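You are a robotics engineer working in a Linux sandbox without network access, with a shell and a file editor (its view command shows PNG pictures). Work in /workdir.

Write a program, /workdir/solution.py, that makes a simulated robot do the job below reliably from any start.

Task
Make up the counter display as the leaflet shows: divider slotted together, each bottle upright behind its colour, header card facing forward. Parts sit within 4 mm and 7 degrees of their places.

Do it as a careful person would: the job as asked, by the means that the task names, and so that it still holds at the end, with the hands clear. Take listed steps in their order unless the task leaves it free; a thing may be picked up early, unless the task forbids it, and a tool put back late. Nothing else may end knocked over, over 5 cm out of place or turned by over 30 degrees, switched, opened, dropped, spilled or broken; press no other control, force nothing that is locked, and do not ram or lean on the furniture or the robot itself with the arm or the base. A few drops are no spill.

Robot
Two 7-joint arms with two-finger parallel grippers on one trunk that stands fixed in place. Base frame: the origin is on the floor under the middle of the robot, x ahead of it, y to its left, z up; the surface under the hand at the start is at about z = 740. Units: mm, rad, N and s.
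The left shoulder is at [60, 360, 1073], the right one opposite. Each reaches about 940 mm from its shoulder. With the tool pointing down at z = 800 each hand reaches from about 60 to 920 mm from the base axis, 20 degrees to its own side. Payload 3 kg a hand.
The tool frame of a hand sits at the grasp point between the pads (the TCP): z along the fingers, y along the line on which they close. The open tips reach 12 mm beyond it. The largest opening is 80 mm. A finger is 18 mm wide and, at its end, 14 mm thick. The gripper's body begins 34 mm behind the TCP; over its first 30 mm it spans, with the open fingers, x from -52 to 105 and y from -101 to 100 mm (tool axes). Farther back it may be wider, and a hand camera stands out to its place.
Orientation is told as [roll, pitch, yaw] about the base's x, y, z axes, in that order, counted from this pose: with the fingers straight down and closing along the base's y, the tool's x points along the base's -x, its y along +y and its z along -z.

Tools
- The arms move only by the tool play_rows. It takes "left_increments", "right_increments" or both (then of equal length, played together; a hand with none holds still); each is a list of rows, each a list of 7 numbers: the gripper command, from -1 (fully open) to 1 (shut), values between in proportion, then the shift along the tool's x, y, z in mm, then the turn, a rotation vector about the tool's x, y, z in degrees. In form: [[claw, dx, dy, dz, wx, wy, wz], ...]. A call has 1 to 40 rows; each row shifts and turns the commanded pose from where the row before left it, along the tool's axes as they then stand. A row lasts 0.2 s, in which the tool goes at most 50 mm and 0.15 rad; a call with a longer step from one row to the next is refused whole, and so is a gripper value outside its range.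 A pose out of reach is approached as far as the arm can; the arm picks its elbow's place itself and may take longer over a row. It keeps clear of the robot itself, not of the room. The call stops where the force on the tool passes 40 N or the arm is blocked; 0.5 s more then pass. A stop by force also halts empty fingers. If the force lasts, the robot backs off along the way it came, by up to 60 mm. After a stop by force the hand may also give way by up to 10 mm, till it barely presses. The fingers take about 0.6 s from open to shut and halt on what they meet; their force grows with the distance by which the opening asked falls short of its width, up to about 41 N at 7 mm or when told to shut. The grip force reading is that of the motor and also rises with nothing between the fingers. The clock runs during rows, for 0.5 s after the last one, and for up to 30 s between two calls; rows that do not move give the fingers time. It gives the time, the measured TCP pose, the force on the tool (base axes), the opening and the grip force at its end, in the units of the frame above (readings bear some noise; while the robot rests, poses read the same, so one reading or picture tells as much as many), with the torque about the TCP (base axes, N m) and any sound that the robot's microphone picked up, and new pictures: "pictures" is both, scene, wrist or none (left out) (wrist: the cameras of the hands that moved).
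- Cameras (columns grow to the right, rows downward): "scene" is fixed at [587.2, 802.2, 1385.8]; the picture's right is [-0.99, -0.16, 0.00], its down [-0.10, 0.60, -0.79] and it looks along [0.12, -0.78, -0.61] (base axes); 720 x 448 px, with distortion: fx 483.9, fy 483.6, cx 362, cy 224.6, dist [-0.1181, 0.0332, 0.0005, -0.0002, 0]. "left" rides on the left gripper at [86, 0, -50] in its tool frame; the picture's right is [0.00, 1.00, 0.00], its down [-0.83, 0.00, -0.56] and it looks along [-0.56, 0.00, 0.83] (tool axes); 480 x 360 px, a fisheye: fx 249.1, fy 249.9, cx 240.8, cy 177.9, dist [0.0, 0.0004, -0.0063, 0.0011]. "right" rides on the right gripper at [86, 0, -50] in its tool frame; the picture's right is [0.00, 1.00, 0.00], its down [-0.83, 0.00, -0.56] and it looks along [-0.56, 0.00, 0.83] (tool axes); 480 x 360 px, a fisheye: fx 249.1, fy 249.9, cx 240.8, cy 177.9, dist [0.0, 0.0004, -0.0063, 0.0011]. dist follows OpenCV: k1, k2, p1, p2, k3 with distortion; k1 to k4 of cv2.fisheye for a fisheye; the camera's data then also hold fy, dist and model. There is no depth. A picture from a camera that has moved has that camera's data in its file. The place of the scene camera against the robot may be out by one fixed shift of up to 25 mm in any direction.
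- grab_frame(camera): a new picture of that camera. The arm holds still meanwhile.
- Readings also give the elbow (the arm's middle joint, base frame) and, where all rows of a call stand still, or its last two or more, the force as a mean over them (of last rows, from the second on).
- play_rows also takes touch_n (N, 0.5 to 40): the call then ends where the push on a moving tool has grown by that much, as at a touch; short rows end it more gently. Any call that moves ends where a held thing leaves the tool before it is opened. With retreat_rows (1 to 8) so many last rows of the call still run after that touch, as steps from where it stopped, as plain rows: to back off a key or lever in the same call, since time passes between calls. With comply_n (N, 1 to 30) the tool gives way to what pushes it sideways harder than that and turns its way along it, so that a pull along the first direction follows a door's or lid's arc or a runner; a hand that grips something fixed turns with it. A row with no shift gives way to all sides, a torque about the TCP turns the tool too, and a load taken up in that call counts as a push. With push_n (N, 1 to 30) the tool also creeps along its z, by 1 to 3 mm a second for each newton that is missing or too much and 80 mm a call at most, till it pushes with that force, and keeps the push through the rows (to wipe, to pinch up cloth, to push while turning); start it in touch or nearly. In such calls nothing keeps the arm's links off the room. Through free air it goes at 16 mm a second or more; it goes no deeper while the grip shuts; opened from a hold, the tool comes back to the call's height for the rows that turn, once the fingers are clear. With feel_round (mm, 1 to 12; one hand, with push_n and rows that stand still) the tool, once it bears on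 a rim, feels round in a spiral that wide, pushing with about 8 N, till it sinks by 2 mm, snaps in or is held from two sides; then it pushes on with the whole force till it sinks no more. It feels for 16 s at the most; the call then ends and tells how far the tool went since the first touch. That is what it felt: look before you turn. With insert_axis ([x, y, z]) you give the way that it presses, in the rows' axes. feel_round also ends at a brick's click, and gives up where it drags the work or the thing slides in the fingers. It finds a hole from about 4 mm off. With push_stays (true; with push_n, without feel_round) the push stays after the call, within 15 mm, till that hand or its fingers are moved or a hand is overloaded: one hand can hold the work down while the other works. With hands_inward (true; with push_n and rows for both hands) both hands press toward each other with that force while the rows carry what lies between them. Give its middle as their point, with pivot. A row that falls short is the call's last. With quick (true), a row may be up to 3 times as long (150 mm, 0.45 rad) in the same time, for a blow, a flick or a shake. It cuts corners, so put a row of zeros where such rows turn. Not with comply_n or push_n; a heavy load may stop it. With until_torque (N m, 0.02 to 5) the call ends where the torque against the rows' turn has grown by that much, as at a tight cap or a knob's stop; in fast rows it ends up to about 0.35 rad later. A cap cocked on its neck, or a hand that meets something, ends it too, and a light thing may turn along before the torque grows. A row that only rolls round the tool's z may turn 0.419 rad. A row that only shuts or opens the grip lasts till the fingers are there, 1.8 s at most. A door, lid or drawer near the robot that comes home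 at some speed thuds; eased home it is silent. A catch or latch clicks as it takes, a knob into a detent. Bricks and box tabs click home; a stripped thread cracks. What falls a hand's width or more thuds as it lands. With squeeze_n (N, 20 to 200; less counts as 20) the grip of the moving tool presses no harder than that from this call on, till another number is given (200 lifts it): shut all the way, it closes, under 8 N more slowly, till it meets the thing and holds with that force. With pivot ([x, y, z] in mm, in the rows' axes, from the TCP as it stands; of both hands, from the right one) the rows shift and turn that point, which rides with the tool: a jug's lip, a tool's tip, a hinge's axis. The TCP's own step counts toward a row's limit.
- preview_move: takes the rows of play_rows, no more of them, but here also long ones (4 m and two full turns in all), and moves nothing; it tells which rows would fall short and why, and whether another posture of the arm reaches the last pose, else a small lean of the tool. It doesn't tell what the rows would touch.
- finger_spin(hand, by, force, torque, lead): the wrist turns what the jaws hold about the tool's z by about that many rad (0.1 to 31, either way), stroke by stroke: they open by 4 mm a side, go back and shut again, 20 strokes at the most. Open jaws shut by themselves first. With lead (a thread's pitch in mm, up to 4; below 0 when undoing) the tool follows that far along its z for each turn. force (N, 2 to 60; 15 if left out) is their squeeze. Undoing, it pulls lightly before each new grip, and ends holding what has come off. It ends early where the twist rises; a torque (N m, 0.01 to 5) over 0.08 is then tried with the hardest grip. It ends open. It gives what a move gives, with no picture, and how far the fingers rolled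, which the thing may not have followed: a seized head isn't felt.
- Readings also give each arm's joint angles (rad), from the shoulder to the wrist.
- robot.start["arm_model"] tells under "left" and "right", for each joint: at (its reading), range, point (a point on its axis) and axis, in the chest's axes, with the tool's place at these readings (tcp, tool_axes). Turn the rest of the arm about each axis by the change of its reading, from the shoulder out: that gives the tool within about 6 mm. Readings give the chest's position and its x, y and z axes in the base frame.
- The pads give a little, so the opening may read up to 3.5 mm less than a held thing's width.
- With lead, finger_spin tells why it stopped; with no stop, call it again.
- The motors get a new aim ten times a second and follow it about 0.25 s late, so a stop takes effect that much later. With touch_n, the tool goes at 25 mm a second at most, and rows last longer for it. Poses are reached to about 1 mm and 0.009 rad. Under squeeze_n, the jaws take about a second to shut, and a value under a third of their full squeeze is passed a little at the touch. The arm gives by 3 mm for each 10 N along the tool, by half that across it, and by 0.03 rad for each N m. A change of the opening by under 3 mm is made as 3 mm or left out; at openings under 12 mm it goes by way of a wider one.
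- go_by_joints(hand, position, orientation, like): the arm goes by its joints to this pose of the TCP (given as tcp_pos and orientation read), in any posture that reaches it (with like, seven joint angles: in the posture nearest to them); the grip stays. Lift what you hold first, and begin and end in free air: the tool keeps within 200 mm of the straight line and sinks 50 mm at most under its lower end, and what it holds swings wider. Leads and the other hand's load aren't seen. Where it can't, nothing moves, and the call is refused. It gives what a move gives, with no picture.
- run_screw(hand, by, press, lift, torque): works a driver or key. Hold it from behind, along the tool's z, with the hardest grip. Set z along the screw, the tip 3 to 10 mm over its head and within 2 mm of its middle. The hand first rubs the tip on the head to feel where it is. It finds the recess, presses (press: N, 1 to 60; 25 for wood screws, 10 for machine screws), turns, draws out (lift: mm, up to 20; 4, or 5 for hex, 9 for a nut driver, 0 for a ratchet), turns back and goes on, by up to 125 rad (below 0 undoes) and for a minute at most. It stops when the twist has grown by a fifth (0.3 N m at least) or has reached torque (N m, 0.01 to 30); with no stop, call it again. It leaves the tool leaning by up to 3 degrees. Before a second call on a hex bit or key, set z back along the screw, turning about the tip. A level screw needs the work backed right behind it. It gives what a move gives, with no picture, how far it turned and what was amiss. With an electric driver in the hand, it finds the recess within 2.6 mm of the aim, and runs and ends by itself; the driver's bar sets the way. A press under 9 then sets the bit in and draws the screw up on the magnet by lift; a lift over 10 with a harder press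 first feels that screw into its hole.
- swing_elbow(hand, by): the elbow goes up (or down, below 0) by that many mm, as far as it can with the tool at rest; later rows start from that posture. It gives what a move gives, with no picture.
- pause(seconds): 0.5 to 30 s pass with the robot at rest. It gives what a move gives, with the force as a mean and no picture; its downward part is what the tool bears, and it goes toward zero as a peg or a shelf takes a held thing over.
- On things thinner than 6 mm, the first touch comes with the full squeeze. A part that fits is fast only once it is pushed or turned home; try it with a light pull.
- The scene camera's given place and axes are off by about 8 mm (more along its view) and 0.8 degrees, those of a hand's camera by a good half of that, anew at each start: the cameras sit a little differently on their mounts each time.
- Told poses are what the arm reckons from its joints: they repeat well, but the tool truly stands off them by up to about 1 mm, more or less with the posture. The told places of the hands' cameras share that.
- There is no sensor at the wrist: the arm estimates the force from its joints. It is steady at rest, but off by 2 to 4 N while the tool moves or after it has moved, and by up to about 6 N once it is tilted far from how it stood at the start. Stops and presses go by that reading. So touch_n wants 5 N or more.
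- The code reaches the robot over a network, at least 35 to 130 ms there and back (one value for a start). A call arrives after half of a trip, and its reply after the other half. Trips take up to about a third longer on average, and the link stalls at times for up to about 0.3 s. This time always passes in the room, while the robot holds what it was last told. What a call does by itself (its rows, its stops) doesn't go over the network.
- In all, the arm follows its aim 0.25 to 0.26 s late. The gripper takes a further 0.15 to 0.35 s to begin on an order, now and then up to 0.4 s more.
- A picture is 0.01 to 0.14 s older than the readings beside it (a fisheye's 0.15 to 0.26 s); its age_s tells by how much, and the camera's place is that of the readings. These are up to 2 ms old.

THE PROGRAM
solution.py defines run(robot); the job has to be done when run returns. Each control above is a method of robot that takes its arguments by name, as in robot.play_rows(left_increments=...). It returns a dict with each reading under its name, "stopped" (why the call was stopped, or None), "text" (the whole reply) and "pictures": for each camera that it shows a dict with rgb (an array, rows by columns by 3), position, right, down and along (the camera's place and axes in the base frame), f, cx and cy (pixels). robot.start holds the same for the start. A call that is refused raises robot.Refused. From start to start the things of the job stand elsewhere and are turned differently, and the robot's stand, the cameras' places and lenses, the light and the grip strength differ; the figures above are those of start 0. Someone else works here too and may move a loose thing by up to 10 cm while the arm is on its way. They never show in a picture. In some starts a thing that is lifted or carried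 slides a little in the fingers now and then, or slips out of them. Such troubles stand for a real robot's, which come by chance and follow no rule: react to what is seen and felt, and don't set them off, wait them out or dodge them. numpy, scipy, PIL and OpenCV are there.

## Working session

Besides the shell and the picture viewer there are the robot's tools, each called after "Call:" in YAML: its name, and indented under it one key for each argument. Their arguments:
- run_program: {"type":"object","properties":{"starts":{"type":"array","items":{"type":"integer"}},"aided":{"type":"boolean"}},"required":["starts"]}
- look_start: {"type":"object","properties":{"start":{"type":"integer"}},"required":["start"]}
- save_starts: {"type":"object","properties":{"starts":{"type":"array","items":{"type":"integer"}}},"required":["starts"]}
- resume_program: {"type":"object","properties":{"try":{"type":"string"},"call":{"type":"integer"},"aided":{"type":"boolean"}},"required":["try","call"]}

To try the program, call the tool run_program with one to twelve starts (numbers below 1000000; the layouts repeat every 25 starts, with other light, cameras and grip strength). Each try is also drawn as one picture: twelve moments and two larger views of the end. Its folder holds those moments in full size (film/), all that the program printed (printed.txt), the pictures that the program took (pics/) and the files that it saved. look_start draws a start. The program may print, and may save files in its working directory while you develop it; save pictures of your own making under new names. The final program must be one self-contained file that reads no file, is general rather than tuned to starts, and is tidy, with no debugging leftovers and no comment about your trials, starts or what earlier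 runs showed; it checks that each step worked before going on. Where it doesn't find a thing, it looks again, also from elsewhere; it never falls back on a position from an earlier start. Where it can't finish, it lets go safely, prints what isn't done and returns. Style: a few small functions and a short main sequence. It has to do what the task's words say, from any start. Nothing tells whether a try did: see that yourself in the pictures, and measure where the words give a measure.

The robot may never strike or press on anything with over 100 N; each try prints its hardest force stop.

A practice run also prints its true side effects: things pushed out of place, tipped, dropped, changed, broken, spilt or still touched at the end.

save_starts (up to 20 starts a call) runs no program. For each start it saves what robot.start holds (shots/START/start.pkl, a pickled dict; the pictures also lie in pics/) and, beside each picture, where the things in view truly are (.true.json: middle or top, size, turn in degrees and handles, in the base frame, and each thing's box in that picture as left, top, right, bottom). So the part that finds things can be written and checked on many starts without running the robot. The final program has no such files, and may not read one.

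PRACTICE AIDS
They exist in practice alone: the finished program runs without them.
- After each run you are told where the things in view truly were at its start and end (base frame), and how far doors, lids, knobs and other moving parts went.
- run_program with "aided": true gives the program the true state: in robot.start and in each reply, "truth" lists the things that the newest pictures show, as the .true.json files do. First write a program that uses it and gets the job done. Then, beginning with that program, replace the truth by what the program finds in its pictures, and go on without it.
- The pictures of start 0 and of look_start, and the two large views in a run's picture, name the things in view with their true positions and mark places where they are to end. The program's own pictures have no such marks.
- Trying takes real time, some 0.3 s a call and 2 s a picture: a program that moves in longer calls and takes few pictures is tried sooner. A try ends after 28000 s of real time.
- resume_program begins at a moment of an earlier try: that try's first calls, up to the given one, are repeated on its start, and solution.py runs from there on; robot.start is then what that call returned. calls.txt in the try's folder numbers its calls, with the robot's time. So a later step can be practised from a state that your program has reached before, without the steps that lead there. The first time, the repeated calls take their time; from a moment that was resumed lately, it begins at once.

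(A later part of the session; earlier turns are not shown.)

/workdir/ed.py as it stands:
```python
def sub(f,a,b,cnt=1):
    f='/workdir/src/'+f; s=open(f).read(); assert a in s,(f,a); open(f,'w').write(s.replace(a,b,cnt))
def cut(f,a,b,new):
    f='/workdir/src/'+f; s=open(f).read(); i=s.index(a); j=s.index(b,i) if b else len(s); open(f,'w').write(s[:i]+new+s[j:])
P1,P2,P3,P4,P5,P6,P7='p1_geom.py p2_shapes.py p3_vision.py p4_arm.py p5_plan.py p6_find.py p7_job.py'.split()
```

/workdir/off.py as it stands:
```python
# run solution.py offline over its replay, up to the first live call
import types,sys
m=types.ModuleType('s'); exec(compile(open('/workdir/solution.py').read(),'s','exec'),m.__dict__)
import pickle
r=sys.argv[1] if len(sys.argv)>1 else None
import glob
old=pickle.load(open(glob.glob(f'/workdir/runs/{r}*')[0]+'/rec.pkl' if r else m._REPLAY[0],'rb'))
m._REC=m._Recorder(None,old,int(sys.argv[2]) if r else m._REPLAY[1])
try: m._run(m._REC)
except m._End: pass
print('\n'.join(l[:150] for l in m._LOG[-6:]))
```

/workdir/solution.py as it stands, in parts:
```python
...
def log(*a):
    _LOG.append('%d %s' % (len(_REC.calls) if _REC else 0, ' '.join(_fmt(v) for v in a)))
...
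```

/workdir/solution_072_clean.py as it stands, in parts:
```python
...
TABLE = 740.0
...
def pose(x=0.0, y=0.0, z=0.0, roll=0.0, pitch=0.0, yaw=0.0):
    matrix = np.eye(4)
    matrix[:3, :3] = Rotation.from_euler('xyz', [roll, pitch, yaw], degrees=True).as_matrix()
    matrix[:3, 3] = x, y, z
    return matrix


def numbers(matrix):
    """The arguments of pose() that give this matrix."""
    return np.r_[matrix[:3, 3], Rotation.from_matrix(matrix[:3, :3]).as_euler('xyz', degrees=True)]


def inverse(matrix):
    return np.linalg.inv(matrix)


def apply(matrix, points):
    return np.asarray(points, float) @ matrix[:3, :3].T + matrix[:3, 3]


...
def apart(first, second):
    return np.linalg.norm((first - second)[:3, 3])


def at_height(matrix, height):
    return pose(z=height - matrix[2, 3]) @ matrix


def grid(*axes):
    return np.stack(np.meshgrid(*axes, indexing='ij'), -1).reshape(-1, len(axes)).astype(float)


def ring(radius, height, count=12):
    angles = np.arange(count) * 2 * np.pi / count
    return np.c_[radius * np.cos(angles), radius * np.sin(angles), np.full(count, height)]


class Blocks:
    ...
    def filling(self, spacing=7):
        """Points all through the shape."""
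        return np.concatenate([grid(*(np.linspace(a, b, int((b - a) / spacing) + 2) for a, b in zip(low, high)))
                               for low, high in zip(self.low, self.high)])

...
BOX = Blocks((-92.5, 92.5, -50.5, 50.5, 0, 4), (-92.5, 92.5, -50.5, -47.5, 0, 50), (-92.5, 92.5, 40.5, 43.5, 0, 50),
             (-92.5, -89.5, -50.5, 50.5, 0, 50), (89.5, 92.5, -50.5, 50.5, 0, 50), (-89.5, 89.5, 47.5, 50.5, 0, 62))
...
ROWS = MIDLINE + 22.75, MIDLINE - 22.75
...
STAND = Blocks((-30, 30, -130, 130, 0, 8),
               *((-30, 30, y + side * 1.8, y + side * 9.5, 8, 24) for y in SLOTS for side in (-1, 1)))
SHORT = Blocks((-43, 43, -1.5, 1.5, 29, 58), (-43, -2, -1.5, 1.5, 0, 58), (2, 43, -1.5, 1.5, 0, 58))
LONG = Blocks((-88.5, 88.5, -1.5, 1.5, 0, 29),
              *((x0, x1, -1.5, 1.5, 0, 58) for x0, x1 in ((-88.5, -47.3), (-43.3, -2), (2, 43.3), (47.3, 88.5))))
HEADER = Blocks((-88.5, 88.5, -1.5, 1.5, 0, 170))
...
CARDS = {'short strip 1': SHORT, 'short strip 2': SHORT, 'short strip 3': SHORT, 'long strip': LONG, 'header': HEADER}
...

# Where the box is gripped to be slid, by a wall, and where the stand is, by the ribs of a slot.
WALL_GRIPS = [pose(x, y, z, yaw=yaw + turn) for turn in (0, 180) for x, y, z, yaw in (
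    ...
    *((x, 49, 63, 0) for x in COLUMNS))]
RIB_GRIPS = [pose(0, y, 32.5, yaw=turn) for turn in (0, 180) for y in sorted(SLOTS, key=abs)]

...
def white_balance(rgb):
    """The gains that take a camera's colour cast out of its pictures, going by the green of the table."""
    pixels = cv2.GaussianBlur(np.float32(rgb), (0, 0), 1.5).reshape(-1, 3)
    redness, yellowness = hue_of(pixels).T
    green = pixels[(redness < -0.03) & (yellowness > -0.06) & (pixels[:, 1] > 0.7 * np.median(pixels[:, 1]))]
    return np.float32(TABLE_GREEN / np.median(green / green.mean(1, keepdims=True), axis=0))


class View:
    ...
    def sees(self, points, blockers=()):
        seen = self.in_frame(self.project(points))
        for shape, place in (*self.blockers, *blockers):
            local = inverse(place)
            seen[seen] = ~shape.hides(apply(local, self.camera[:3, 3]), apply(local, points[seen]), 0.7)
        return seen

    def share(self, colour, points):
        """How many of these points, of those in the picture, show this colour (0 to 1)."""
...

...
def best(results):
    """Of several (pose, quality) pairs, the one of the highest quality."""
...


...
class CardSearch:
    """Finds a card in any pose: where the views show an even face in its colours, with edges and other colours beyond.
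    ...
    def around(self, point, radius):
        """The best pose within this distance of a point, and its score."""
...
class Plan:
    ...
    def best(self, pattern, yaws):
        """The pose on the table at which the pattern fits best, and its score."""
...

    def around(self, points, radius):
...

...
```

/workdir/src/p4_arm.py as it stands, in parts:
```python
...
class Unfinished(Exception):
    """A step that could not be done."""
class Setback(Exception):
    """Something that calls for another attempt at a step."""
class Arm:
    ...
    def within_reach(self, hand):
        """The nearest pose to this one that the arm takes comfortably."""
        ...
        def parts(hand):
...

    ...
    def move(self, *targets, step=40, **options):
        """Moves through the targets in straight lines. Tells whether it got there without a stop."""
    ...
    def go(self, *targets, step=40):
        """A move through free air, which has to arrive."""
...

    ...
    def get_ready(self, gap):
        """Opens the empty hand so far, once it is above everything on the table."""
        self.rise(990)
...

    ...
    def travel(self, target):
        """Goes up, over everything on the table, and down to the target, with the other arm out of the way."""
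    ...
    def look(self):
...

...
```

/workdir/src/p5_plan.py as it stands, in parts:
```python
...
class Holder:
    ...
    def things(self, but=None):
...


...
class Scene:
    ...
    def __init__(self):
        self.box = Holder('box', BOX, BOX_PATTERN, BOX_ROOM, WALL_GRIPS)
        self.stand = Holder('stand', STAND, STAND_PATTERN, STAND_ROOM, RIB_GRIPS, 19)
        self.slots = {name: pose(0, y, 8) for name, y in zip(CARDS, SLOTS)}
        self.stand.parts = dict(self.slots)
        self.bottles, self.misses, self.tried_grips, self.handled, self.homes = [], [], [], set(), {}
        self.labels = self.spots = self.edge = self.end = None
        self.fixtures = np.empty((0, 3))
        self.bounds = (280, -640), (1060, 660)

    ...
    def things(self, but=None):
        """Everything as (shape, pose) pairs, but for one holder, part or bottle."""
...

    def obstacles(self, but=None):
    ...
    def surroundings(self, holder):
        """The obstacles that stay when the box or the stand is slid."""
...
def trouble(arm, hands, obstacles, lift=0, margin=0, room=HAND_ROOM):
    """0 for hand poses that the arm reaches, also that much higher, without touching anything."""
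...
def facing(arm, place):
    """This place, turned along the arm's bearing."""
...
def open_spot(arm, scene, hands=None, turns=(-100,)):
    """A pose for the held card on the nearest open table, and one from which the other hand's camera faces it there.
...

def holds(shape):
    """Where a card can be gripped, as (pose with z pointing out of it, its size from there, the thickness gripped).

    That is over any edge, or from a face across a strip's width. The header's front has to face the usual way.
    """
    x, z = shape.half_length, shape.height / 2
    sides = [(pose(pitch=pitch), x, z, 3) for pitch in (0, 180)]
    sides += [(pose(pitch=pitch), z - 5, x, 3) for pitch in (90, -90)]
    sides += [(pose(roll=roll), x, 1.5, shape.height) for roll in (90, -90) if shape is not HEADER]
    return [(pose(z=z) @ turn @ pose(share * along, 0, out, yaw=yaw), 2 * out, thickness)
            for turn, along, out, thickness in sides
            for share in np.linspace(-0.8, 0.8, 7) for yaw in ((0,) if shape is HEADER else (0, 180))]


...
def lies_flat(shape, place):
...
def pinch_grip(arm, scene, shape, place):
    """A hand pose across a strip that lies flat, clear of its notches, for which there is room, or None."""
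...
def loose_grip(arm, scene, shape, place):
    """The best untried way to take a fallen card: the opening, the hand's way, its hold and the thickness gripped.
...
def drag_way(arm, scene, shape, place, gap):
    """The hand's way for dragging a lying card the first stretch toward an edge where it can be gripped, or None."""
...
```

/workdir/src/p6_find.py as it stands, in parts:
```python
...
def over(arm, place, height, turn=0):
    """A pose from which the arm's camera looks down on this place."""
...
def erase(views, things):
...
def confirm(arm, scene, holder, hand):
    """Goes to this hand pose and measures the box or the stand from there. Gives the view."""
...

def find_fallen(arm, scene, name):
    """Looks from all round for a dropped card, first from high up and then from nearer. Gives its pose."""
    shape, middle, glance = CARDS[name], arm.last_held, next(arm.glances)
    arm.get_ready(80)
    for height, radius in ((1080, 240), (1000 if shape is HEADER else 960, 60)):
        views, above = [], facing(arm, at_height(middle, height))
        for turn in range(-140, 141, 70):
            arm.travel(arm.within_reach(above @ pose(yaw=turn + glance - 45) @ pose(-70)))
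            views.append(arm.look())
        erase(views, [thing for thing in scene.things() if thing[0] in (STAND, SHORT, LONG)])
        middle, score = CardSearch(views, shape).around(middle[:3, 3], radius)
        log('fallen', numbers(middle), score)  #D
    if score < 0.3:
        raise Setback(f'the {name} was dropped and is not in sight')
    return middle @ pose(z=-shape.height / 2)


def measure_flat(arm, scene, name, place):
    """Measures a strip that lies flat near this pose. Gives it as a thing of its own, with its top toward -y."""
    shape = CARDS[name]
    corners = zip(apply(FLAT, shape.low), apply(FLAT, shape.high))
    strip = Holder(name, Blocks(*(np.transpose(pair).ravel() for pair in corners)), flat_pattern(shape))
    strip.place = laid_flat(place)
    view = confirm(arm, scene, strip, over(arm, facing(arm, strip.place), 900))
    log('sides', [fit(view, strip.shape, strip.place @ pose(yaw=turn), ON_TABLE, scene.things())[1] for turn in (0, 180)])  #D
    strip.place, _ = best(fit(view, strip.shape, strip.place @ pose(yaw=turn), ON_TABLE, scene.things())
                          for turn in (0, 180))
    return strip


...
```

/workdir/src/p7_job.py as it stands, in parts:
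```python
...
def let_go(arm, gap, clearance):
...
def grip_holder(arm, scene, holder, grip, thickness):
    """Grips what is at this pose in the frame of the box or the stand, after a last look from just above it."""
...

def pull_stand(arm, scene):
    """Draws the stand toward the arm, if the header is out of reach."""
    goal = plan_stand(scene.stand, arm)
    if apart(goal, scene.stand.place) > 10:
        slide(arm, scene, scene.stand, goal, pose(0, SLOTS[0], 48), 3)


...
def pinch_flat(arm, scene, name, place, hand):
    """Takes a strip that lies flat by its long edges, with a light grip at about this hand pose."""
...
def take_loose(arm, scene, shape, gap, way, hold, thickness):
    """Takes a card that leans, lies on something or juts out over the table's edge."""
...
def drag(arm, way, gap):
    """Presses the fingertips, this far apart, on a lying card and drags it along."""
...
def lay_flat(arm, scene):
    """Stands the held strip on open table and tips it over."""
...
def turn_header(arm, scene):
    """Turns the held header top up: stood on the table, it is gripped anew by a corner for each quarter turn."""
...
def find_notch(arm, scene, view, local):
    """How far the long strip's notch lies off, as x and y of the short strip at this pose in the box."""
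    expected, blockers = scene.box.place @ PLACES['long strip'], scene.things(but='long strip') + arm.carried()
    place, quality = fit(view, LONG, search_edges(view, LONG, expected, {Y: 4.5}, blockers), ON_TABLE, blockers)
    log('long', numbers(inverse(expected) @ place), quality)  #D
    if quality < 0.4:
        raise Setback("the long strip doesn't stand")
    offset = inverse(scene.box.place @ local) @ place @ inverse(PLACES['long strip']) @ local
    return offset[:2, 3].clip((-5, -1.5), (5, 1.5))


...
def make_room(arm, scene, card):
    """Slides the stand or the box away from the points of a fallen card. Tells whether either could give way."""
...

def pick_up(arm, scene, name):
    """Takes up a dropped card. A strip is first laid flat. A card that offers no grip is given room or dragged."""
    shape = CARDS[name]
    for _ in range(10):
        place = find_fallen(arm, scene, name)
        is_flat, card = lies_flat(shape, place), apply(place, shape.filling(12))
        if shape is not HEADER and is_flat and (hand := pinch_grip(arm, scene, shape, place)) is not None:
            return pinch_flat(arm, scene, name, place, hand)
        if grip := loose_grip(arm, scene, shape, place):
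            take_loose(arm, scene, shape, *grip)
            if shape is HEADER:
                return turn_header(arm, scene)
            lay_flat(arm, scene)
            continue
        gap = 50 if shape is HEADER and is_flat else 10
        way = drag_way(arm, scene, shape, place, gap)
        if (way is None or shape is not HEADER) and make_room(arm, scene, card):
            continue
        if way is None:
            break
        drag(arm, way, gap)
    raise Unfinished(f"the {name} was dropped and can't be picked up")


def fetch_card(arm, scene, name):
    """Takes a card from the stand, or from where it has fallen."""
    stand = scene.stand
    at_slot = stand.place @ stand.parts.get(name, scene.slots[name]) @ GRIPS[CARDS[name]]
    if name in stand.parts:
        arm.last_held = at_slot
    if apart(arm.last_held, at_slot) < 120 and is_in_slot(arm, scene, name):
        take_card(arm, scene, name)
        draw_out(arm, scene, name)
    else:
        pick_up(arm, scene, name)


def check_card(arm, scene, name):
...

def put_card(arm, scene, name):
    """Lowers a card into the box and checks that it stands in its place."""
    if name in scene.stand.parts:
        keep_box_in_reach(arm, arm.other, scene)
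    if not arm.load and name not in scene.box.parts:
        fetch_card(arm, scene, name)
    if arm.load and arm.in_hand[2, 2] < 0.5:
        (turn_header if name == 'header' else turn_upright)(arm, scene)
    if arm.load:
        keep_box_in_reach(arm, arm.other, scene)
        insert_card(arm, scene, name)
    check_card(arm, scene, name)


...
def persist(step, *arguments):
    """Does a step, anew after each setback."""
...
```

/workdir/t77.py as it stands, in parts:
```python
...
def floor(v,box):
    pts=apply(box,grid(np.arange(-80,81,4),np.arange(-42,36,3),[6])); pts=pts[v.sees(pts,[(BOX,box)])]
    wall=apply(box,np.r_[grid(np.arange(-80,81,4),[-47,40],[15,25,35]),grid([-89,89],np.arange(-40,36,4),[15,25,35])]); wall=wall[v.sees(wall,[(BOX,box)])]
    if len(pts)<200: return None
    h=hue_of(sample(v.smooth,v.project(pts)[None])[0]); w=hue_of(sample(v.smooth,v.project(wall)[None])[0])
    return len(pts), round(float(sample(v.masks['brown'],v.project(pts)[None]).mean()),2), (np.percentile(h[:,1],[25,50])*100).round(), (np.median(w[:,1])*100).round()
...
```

```bash
cd /workdir && sed -i 's/\[-47,40\]/[-46,39]/; s/\[-89,89\]/[-88,88]/' t77.py && python t77.py 2>&1 | sed 's/array//g; s/np.float32//g; s/, dtype=float32//g' | cut -c1-160
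```

```text
073_start285 [(135, (1066, 0.0, ([25., 26.]), (25.0))), (140, (984, 0.0, ([25., 26.]), (25.0)))]
021_start3 [(185, (861, 0.49, ([16., 18.]), (24.0))), (188, (861, 0.5, ([16., 18.]), (24.0)))]
025_start17 [(192, (1066, 0.37, ([17., 20.]), (22.0))), (197, (1025, 0.38, ([17., 20.]), (23.0)))]
037_start28 [(178, (779, 0.38, ([17., 19.]), (24.0))), (181, (779, 0.41, ([17., 18.]), (24.0)))]
040_start40 [(206, (779, 0.37, ([14., 20.]), (24.0))), (208, (779, 0.37, ([14., 20.]), (24.0)))]
042_start205 [(232, (820, 0.31, ([15., 22.]), (27.0))), (246, (820, 0.3, ([15., 22.]), (27.0)))]
044_start204 [(215, (820, 0.47, ([17., 18.]), (26.0))), (218, (820, 0.42, ([17., 18.]), (26.0)))]
044_start211 [(171, (1025, 0.43, ([10., 24.]), (24.0)))]
045_start219 [(192, (861, 0.24, ([18., 19.]), (25.0))), (194, (861, 0.28, ([18., 19.]), (25.0)))]
064_start249 [(416, (861, 0.65, ([14., 16.]), (16.0)))]
(820, 0.89, ([15., 16.]), (24.0))
073_start276 empty (1066, 0.0, ([26., 26.]), (23.0))
073_start277 empty (1025, 0.0, ([25., 26.]), (28.0))
073_start278 empty (1066, 0.0, ([26., 26.]), (26.0))
073_start279 empty (1066, 0.0, ([26., 26.]), (24.0))
073_start280 empty (1025, 0.0, ([26., 28.]), (28.0))
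073_start281 empty (1066, 0.0, ([26., 27.]), (29.0))
073_start282 empty (1066, 0.0, ([25., 26.]), (27.0))
073_start283 empty (1025, 0.0, ([25., 26.]), (24.0))
073_start284 empty (1025, 0.0, ([26., 27.]), (23.0))
073_start285 empty (1025, 0.0, ([25., 26.]), (25.0))
073_start286 empty (1025, 0.0, ([24., 24.]), (26.0))
```

```bash
cd /workdir && cat > fix2.py <<'EOF'
from ed import *
sub(P2,"""RIB_GRIPS =""","""TIPPING_GRIPS = [pose(x, y, 44, yaw=yaw) for y, yaw in zip(ROWS, (-90, 90)) for x in (-91, 91)]
RIB_GRIPS =""")
sub(P2,"# Where the box is gripped to be slid, by a wall, and where the stand is, by the ribs of a slot.",
       "# Where the box is gripped to be slid or tipped, by a wall, and where the stand is, by the ribs of a slot.")
sub(P5,"""        self.bottles, self.misses, self.tried_grips, self.handled, self.homes = [], [], [], set(), {}
""","""        self.bottles, self.misses, self.tried_grips, self.drops = [], [], [], []
        self.handled, self.homes = set(), {}
""")
sub(P5,"def holds(shape):",'''def tipping_way(arm, scene, spot):
    """The hand poses at which the held box is level and tipped, so that what slides out of it lands on this spot."""
    options = grid((250, 280, 310, 340), (-90, -60, -120, 60, 90))
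    level = np.array([facing(arm, spot) @ pose(z=z, yaw=turn) @ pose(-90, -arm.in_hand[1, 3]) for z, turn in options])
    ways = level[:, None] @ np.array([pose(), pose(pitch=125)])
    log('tipping', trouble(arm, ways, scene.obstacles(but=scene.box)).max(1))  #D
    return ways[(trouble(arm, ways, scene.obstacles(but=scene.box)).max(1) + np.arange(len(ways))).argmin()]


def holds(shape):''')
cut(P6,"def find_fallen(arm, scene, name):","def measure_flat(",'''def look_for_card(arm, scene, shape, middle):
    """Looks at a place from all round, first from high up and then from nearer. Gives a card's pose and its score."""
    glance = next(arm.glances)
    arm.get_ready(80)
    for height, radius in ((1080, 240), (1000 if shape is HEADER else 960, 60)):
        views, above = [], facing(arm, at_height(middle, height))
        for turn in range(-140, 141, 70):
            arm.travel(arm.within_reach(above @ pose(yaw=turn + glance - 45) @ pose(-70)))
            views.append(arm.look())
        erase(views, [thing for thing in scene.things() if thing[0] in (STAND, SHORT, LONG)])
        middle, score = CardSearch(views, shape).around(middle[:3, 3], radius)
        log('fallen', numbers(middle), score)  #D
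    return middle @ pose(z=-shape.height / 2), score


def find_fallen(arm, scene, shape):
    """Looks for a dropped card where a card was last held, then where others were let go. Gives pose and score."""
    found = []
    for spot in (arm.last_held, *scene.drops[::-1]):
        found.append(look_for_card(arm, scene, shape, spot))
        if found[-1][1] > 0.9:
            break
    return best(found)


def has_fallen_in(arm, scene):
    """Looks whether a strip lies or leans in the box while nothing stands there."""
    box = scene.box
    if box.parts:
        return False
    view = confirm(arm, scene, box, over(arm, facing(arm, box.place), 960))
    floor = apply(box.place, grid(np.arange(-80, 81, 4), np.arange(-42, 36, 3), [6]))
    log('brown floor', view.share('brown', floor[view.sees(floor, box.things())]))  #D
    return view.share('brown', floor[view.sees(floor, box.things())]) > 0.15


''')
sub(P7,"def pull_stand(arm, scene):",'''def tip_out(arm, scene):
    """Lifts the box by an end wall, tips what lies in it out onto open table, and puts the box back."""
    box, hands = scene.box, scene.box.place @ np.array(TIPPING_GRIPS)
    tries = [sum(apart(hand, tried) < 12 for tried in scene.tried_grips) for hand in hands]
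    grip = TIPPING_GRIPS[(trouble(arm, hands, scene.surroundings(box), 130) + 3 * np.array(tries)).argmin()]
    scene.tried_grips.append(box.place @ grip)
    grip_holder(arm, scene, box, grip, 3)
    arm.load, arm.in_hand = BOX, inverse(grip)
    spot = open_spot(arm, scene)[0]
    level, tipped = tipping_way(arm, scene, spot)
    try:
        arm.travel(level)
        arm.go(tipped, tipped, tipped, level)
    finally:
        if arm.load:
            arm.travel(pose(z=15) @ box.place @ grip)
            arm.move(pose(z=-6) @ box.place @ grip, step=3, touch_n=5)
            let_go(arm, 22, 35)
    arm.last_held = spot
    scene.drops.append(spot)


def pull_stand(arm, scene):''')
sub(P7,"""        raise Setback("the long strip doesn't stand")""","""        del scene.box.parts['long strip']
        raise Setback("the long strip doesn't stand")""")
sub(P7,"    if quality < 0.4:\n        del scene","    if quality < 0.4 and len(scene.box.parts) == 1:\n        del scene")
cut(P7,"def pick_up(arm, scene, name):","def fetch_card(",'''def pick_up(arm, scene, name):
    """Takes up a dropped card. A strip is first laid flat.

    A card that offers no grip is tipped out of the box, given room or dragged.
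    """
    shape = CARDS[name]
    for _ in range(10):
        place, score = find_fallen(arm, scene, shape)
        is_flat, card = lies_flat(shape, place), apply(place, shape.filling(12))
        grip = loose_grip(arm, scene, shape, place)
        if (score < 0.9 or not grip) and has_fallen_in(arm, scene):
            tip_out(arm, scene)
        elif score < 0.3:
            raise Setback(f'the {name} was dropped and is not in sight')
        elif shape is not HEADER and is_flat and (hand := pinch_grip(arm, scene, shape, place)) is not None:
            return pinch_flat(arm, scene, name, place, hand)
        elif grip:
            take_loose(arm, scene, shape, *grip)
            if shape is HEADER:
                return turn_header(arm, scene)
            lay_flat(arm, scene)
        elif not free_card(arm, scene, shape, place):
            break
    raise Unfinished(f"the {name} was dropped and can't be picked up")


''')
sub(P7,"""        is_flat, card = lies_flat(shape, place), apply(place, shape.filling(12))
        grip = loose_grip(arm, scene, shape, place)
""","""        is_flat, grip = lies_flat(shape, place), loose_grip(arm, scene, shape, place)
""")
sub(P7,"def pick_up(arm, scene, name):",'''def free_card(arm, scene, shape, place):
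    """Gives a fallen card room, or drags it toward the table's edge. Tells whether either could be done."""
    gap = 50 if shape is HEADER and lies_flat(shape, place) else 10
    way = drag_way(arm, scene, shape, place, gap)
    if (way is None or shape is not HEADER) and make_room(arm, scene, apply(place, shape.filling(12))):
        return True
    if way is not None:
        drag(arm, way, gap)
    return way is not None


def pick_up(arm, scene, name):''')
sub(P7,'''def put_card(arm, scene, name):
    """Lowers a card into the box and checks that it stands in its place."""
''','''def renew_long_strip(arm, scene):
    """Sees that the long strip stands after the first short one was dropped or put back, and else puts it in anew."""
    box, fixtures = scene.box, scene.fixtures
    if 'long strip' in box.parts:
        return check_card(arm, scene, 'long strip')
    if arm.load:
        lay_flat(arm, scene)
        scene.fixtures = np.r_[fixtures, apply(at_height(arm.last_held, TABLE), ring(60, 3))]
    scene.drops.append(arm.last_held)
    arm.last_held = box.place
    persist(put_card, arm, scene, 'long strip')
    arm.last_held, scene.fixtures = scene.drops[0], fixtures


def put_card(arm, scene, name):
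    """Lowers a card into the box and checks that it stands in its place."""
    is_first_short = CARDS[name] is SHORT and set(scene.box.parts) <= {'long strip'}
    if is_first_short and name not in scene.stand.parts and not (arm.load and scene.box.parts):
        renew_long_strip(arm, scene)
''')
EOF
python fix2.py && python final.py && ./inj 073_start285 350 "" && timeout 300 python off.py | tail -3
```

```text
unused ['run']
lines 2329 False
073_start285 350
0 edge 471.00 619.44
```

```bash
cd /workdir && ls && wc -l src/*.py && cat inj
```

```text
ba0.py
build.py
cal10.pkl
cal4.npy
chk.py
core.py
dev.py
e.py
e072.txt
e1.py
e10.py
e2.py
e3.py
e4.py
e5.py
e6.py
e7.py
e8.py
e9.py
ed.py
ex1.py
ex2.py
ex3.py
ex4.py
ex5.py
ex6.py
f1.py
f2.py
far.pkl
far1.pkl
far2.pkl
far3.pkl
far4.pkl
final.py
fix1.py
fix2.py
harness.txt
inj
inject.txt
lg
lib0.py
lib1.py
lv_071_start253_342.pk
lyv.pkl
mk.py
mk2.py
mk3.py
mk4.py
mk5.py
mont.py
o0.txt
o1.txt
off.py
pics
poses64.pkl
rect.py
replay.py
rp.py
runs
shots
sm
solution.py
solution_072_clean.py
src
src_020
src_025
src_026
src_031
src_036
src_040
src_042pre
src_045
src_048
src_055
src_064
src_067
src_071
src_072
src_pre
st7.pkl
st_022_start7_680.pkl
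st_031_start21_227.pkl
st_031_start9_211.pkl
st_040_start39_219.pk2
st_041_start28_326.pkl
st_041_start30_622.pkl
st_041_start30_836.pkl
st_042_start206_818.pk2
st_043_start205_362.pk2
st_044_start211_215.pk2
st_045_start221_399.pk2
st_045_start224_166.pk2
st_048_start229_145.pk2
st_048_start238_578.pk2
st_054_start228_580.pk2
st_064_start240_125.pk2
st_064_start241_125.pk2
st_064_start242_125.pk2
st_064_start243_146.pk2
st_064_start244_157.pk2
st_064_start245_125.pk2
st_064_start246_126.pk2
st_064_start247_125.pk2
st_064_start248_149.pk2
st_064_start248_152.pk2
st_064_start249_125.pk2
st_064_start250_125.pk2
st_064_start251_125.pk2
stands.pkl
start0
state.py
summ.py
sv
sv.py
t1.py
t10.py
t11.py
t12.py
t13.py
t14.py
t15.py
t16.py
t17.py
t18.py
t19.py
t2.py
t20.py
t21.py
t22.py
t23.py
t24.py
t25.py
t26.py
t27.py
t3.py
t30.py
t31.py
t32.py
t33.py
t34.py
t35.py
t36.py
t37.py
t38.py
t39.py
t4.py
t40.py
t41.py
t42.py
t43.py
t44.py
t45.py
t46.py
t47.py
t48.py
t49.py
t5.py
t50.py
t51.py
t52.py
t53.py
t54.py
t55.py
t56.py
t57.py
t58.py
t59.py
t6.py
t60.py
t61.py
t62.py
t63.py
t64.py
t65.py
t66.py
t67.py
t68.py
t69.py
t7.py
t70.py
t71.py
t72.py
t73.py
t74.py
t75.py
t76.py
t77.py
t8.py
t9.py
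t_a.py
t_b.py
t_c.py
tidy1.py
tr.py
v
x1.txt
x2.txt
x3.txt
x4.txt
x5.txt
x6.txt
x7.txt
x8.txt
x8a.txt
x9.txt
x9a.txt
xc.txt
xd.txt
xh.txt
xk.txt
xs.txt
xx.txt
   160 src/p1_geom.py
   113 src/p2_shapes.py
   342 src/p3_vision.py
   188 src/p4_arm.py
   433 src/p5_plan.py
   339 src/p6_find.py
   794 src/p7_job.py
  2369 total
#!/bin/bash
# inj RUN N "python overrides" harness files...
d=$(ls -d /workdir/runs/$1* | head -1); n=$2; o=$3; shift 3
(cat inject.txt "$@"; echo "_FROM = ('$d', $n)"; echo -e "$o") > xx.txt
X=xx.txt python build.py $(basename $d) $n && echo $(basename $d) $n
```

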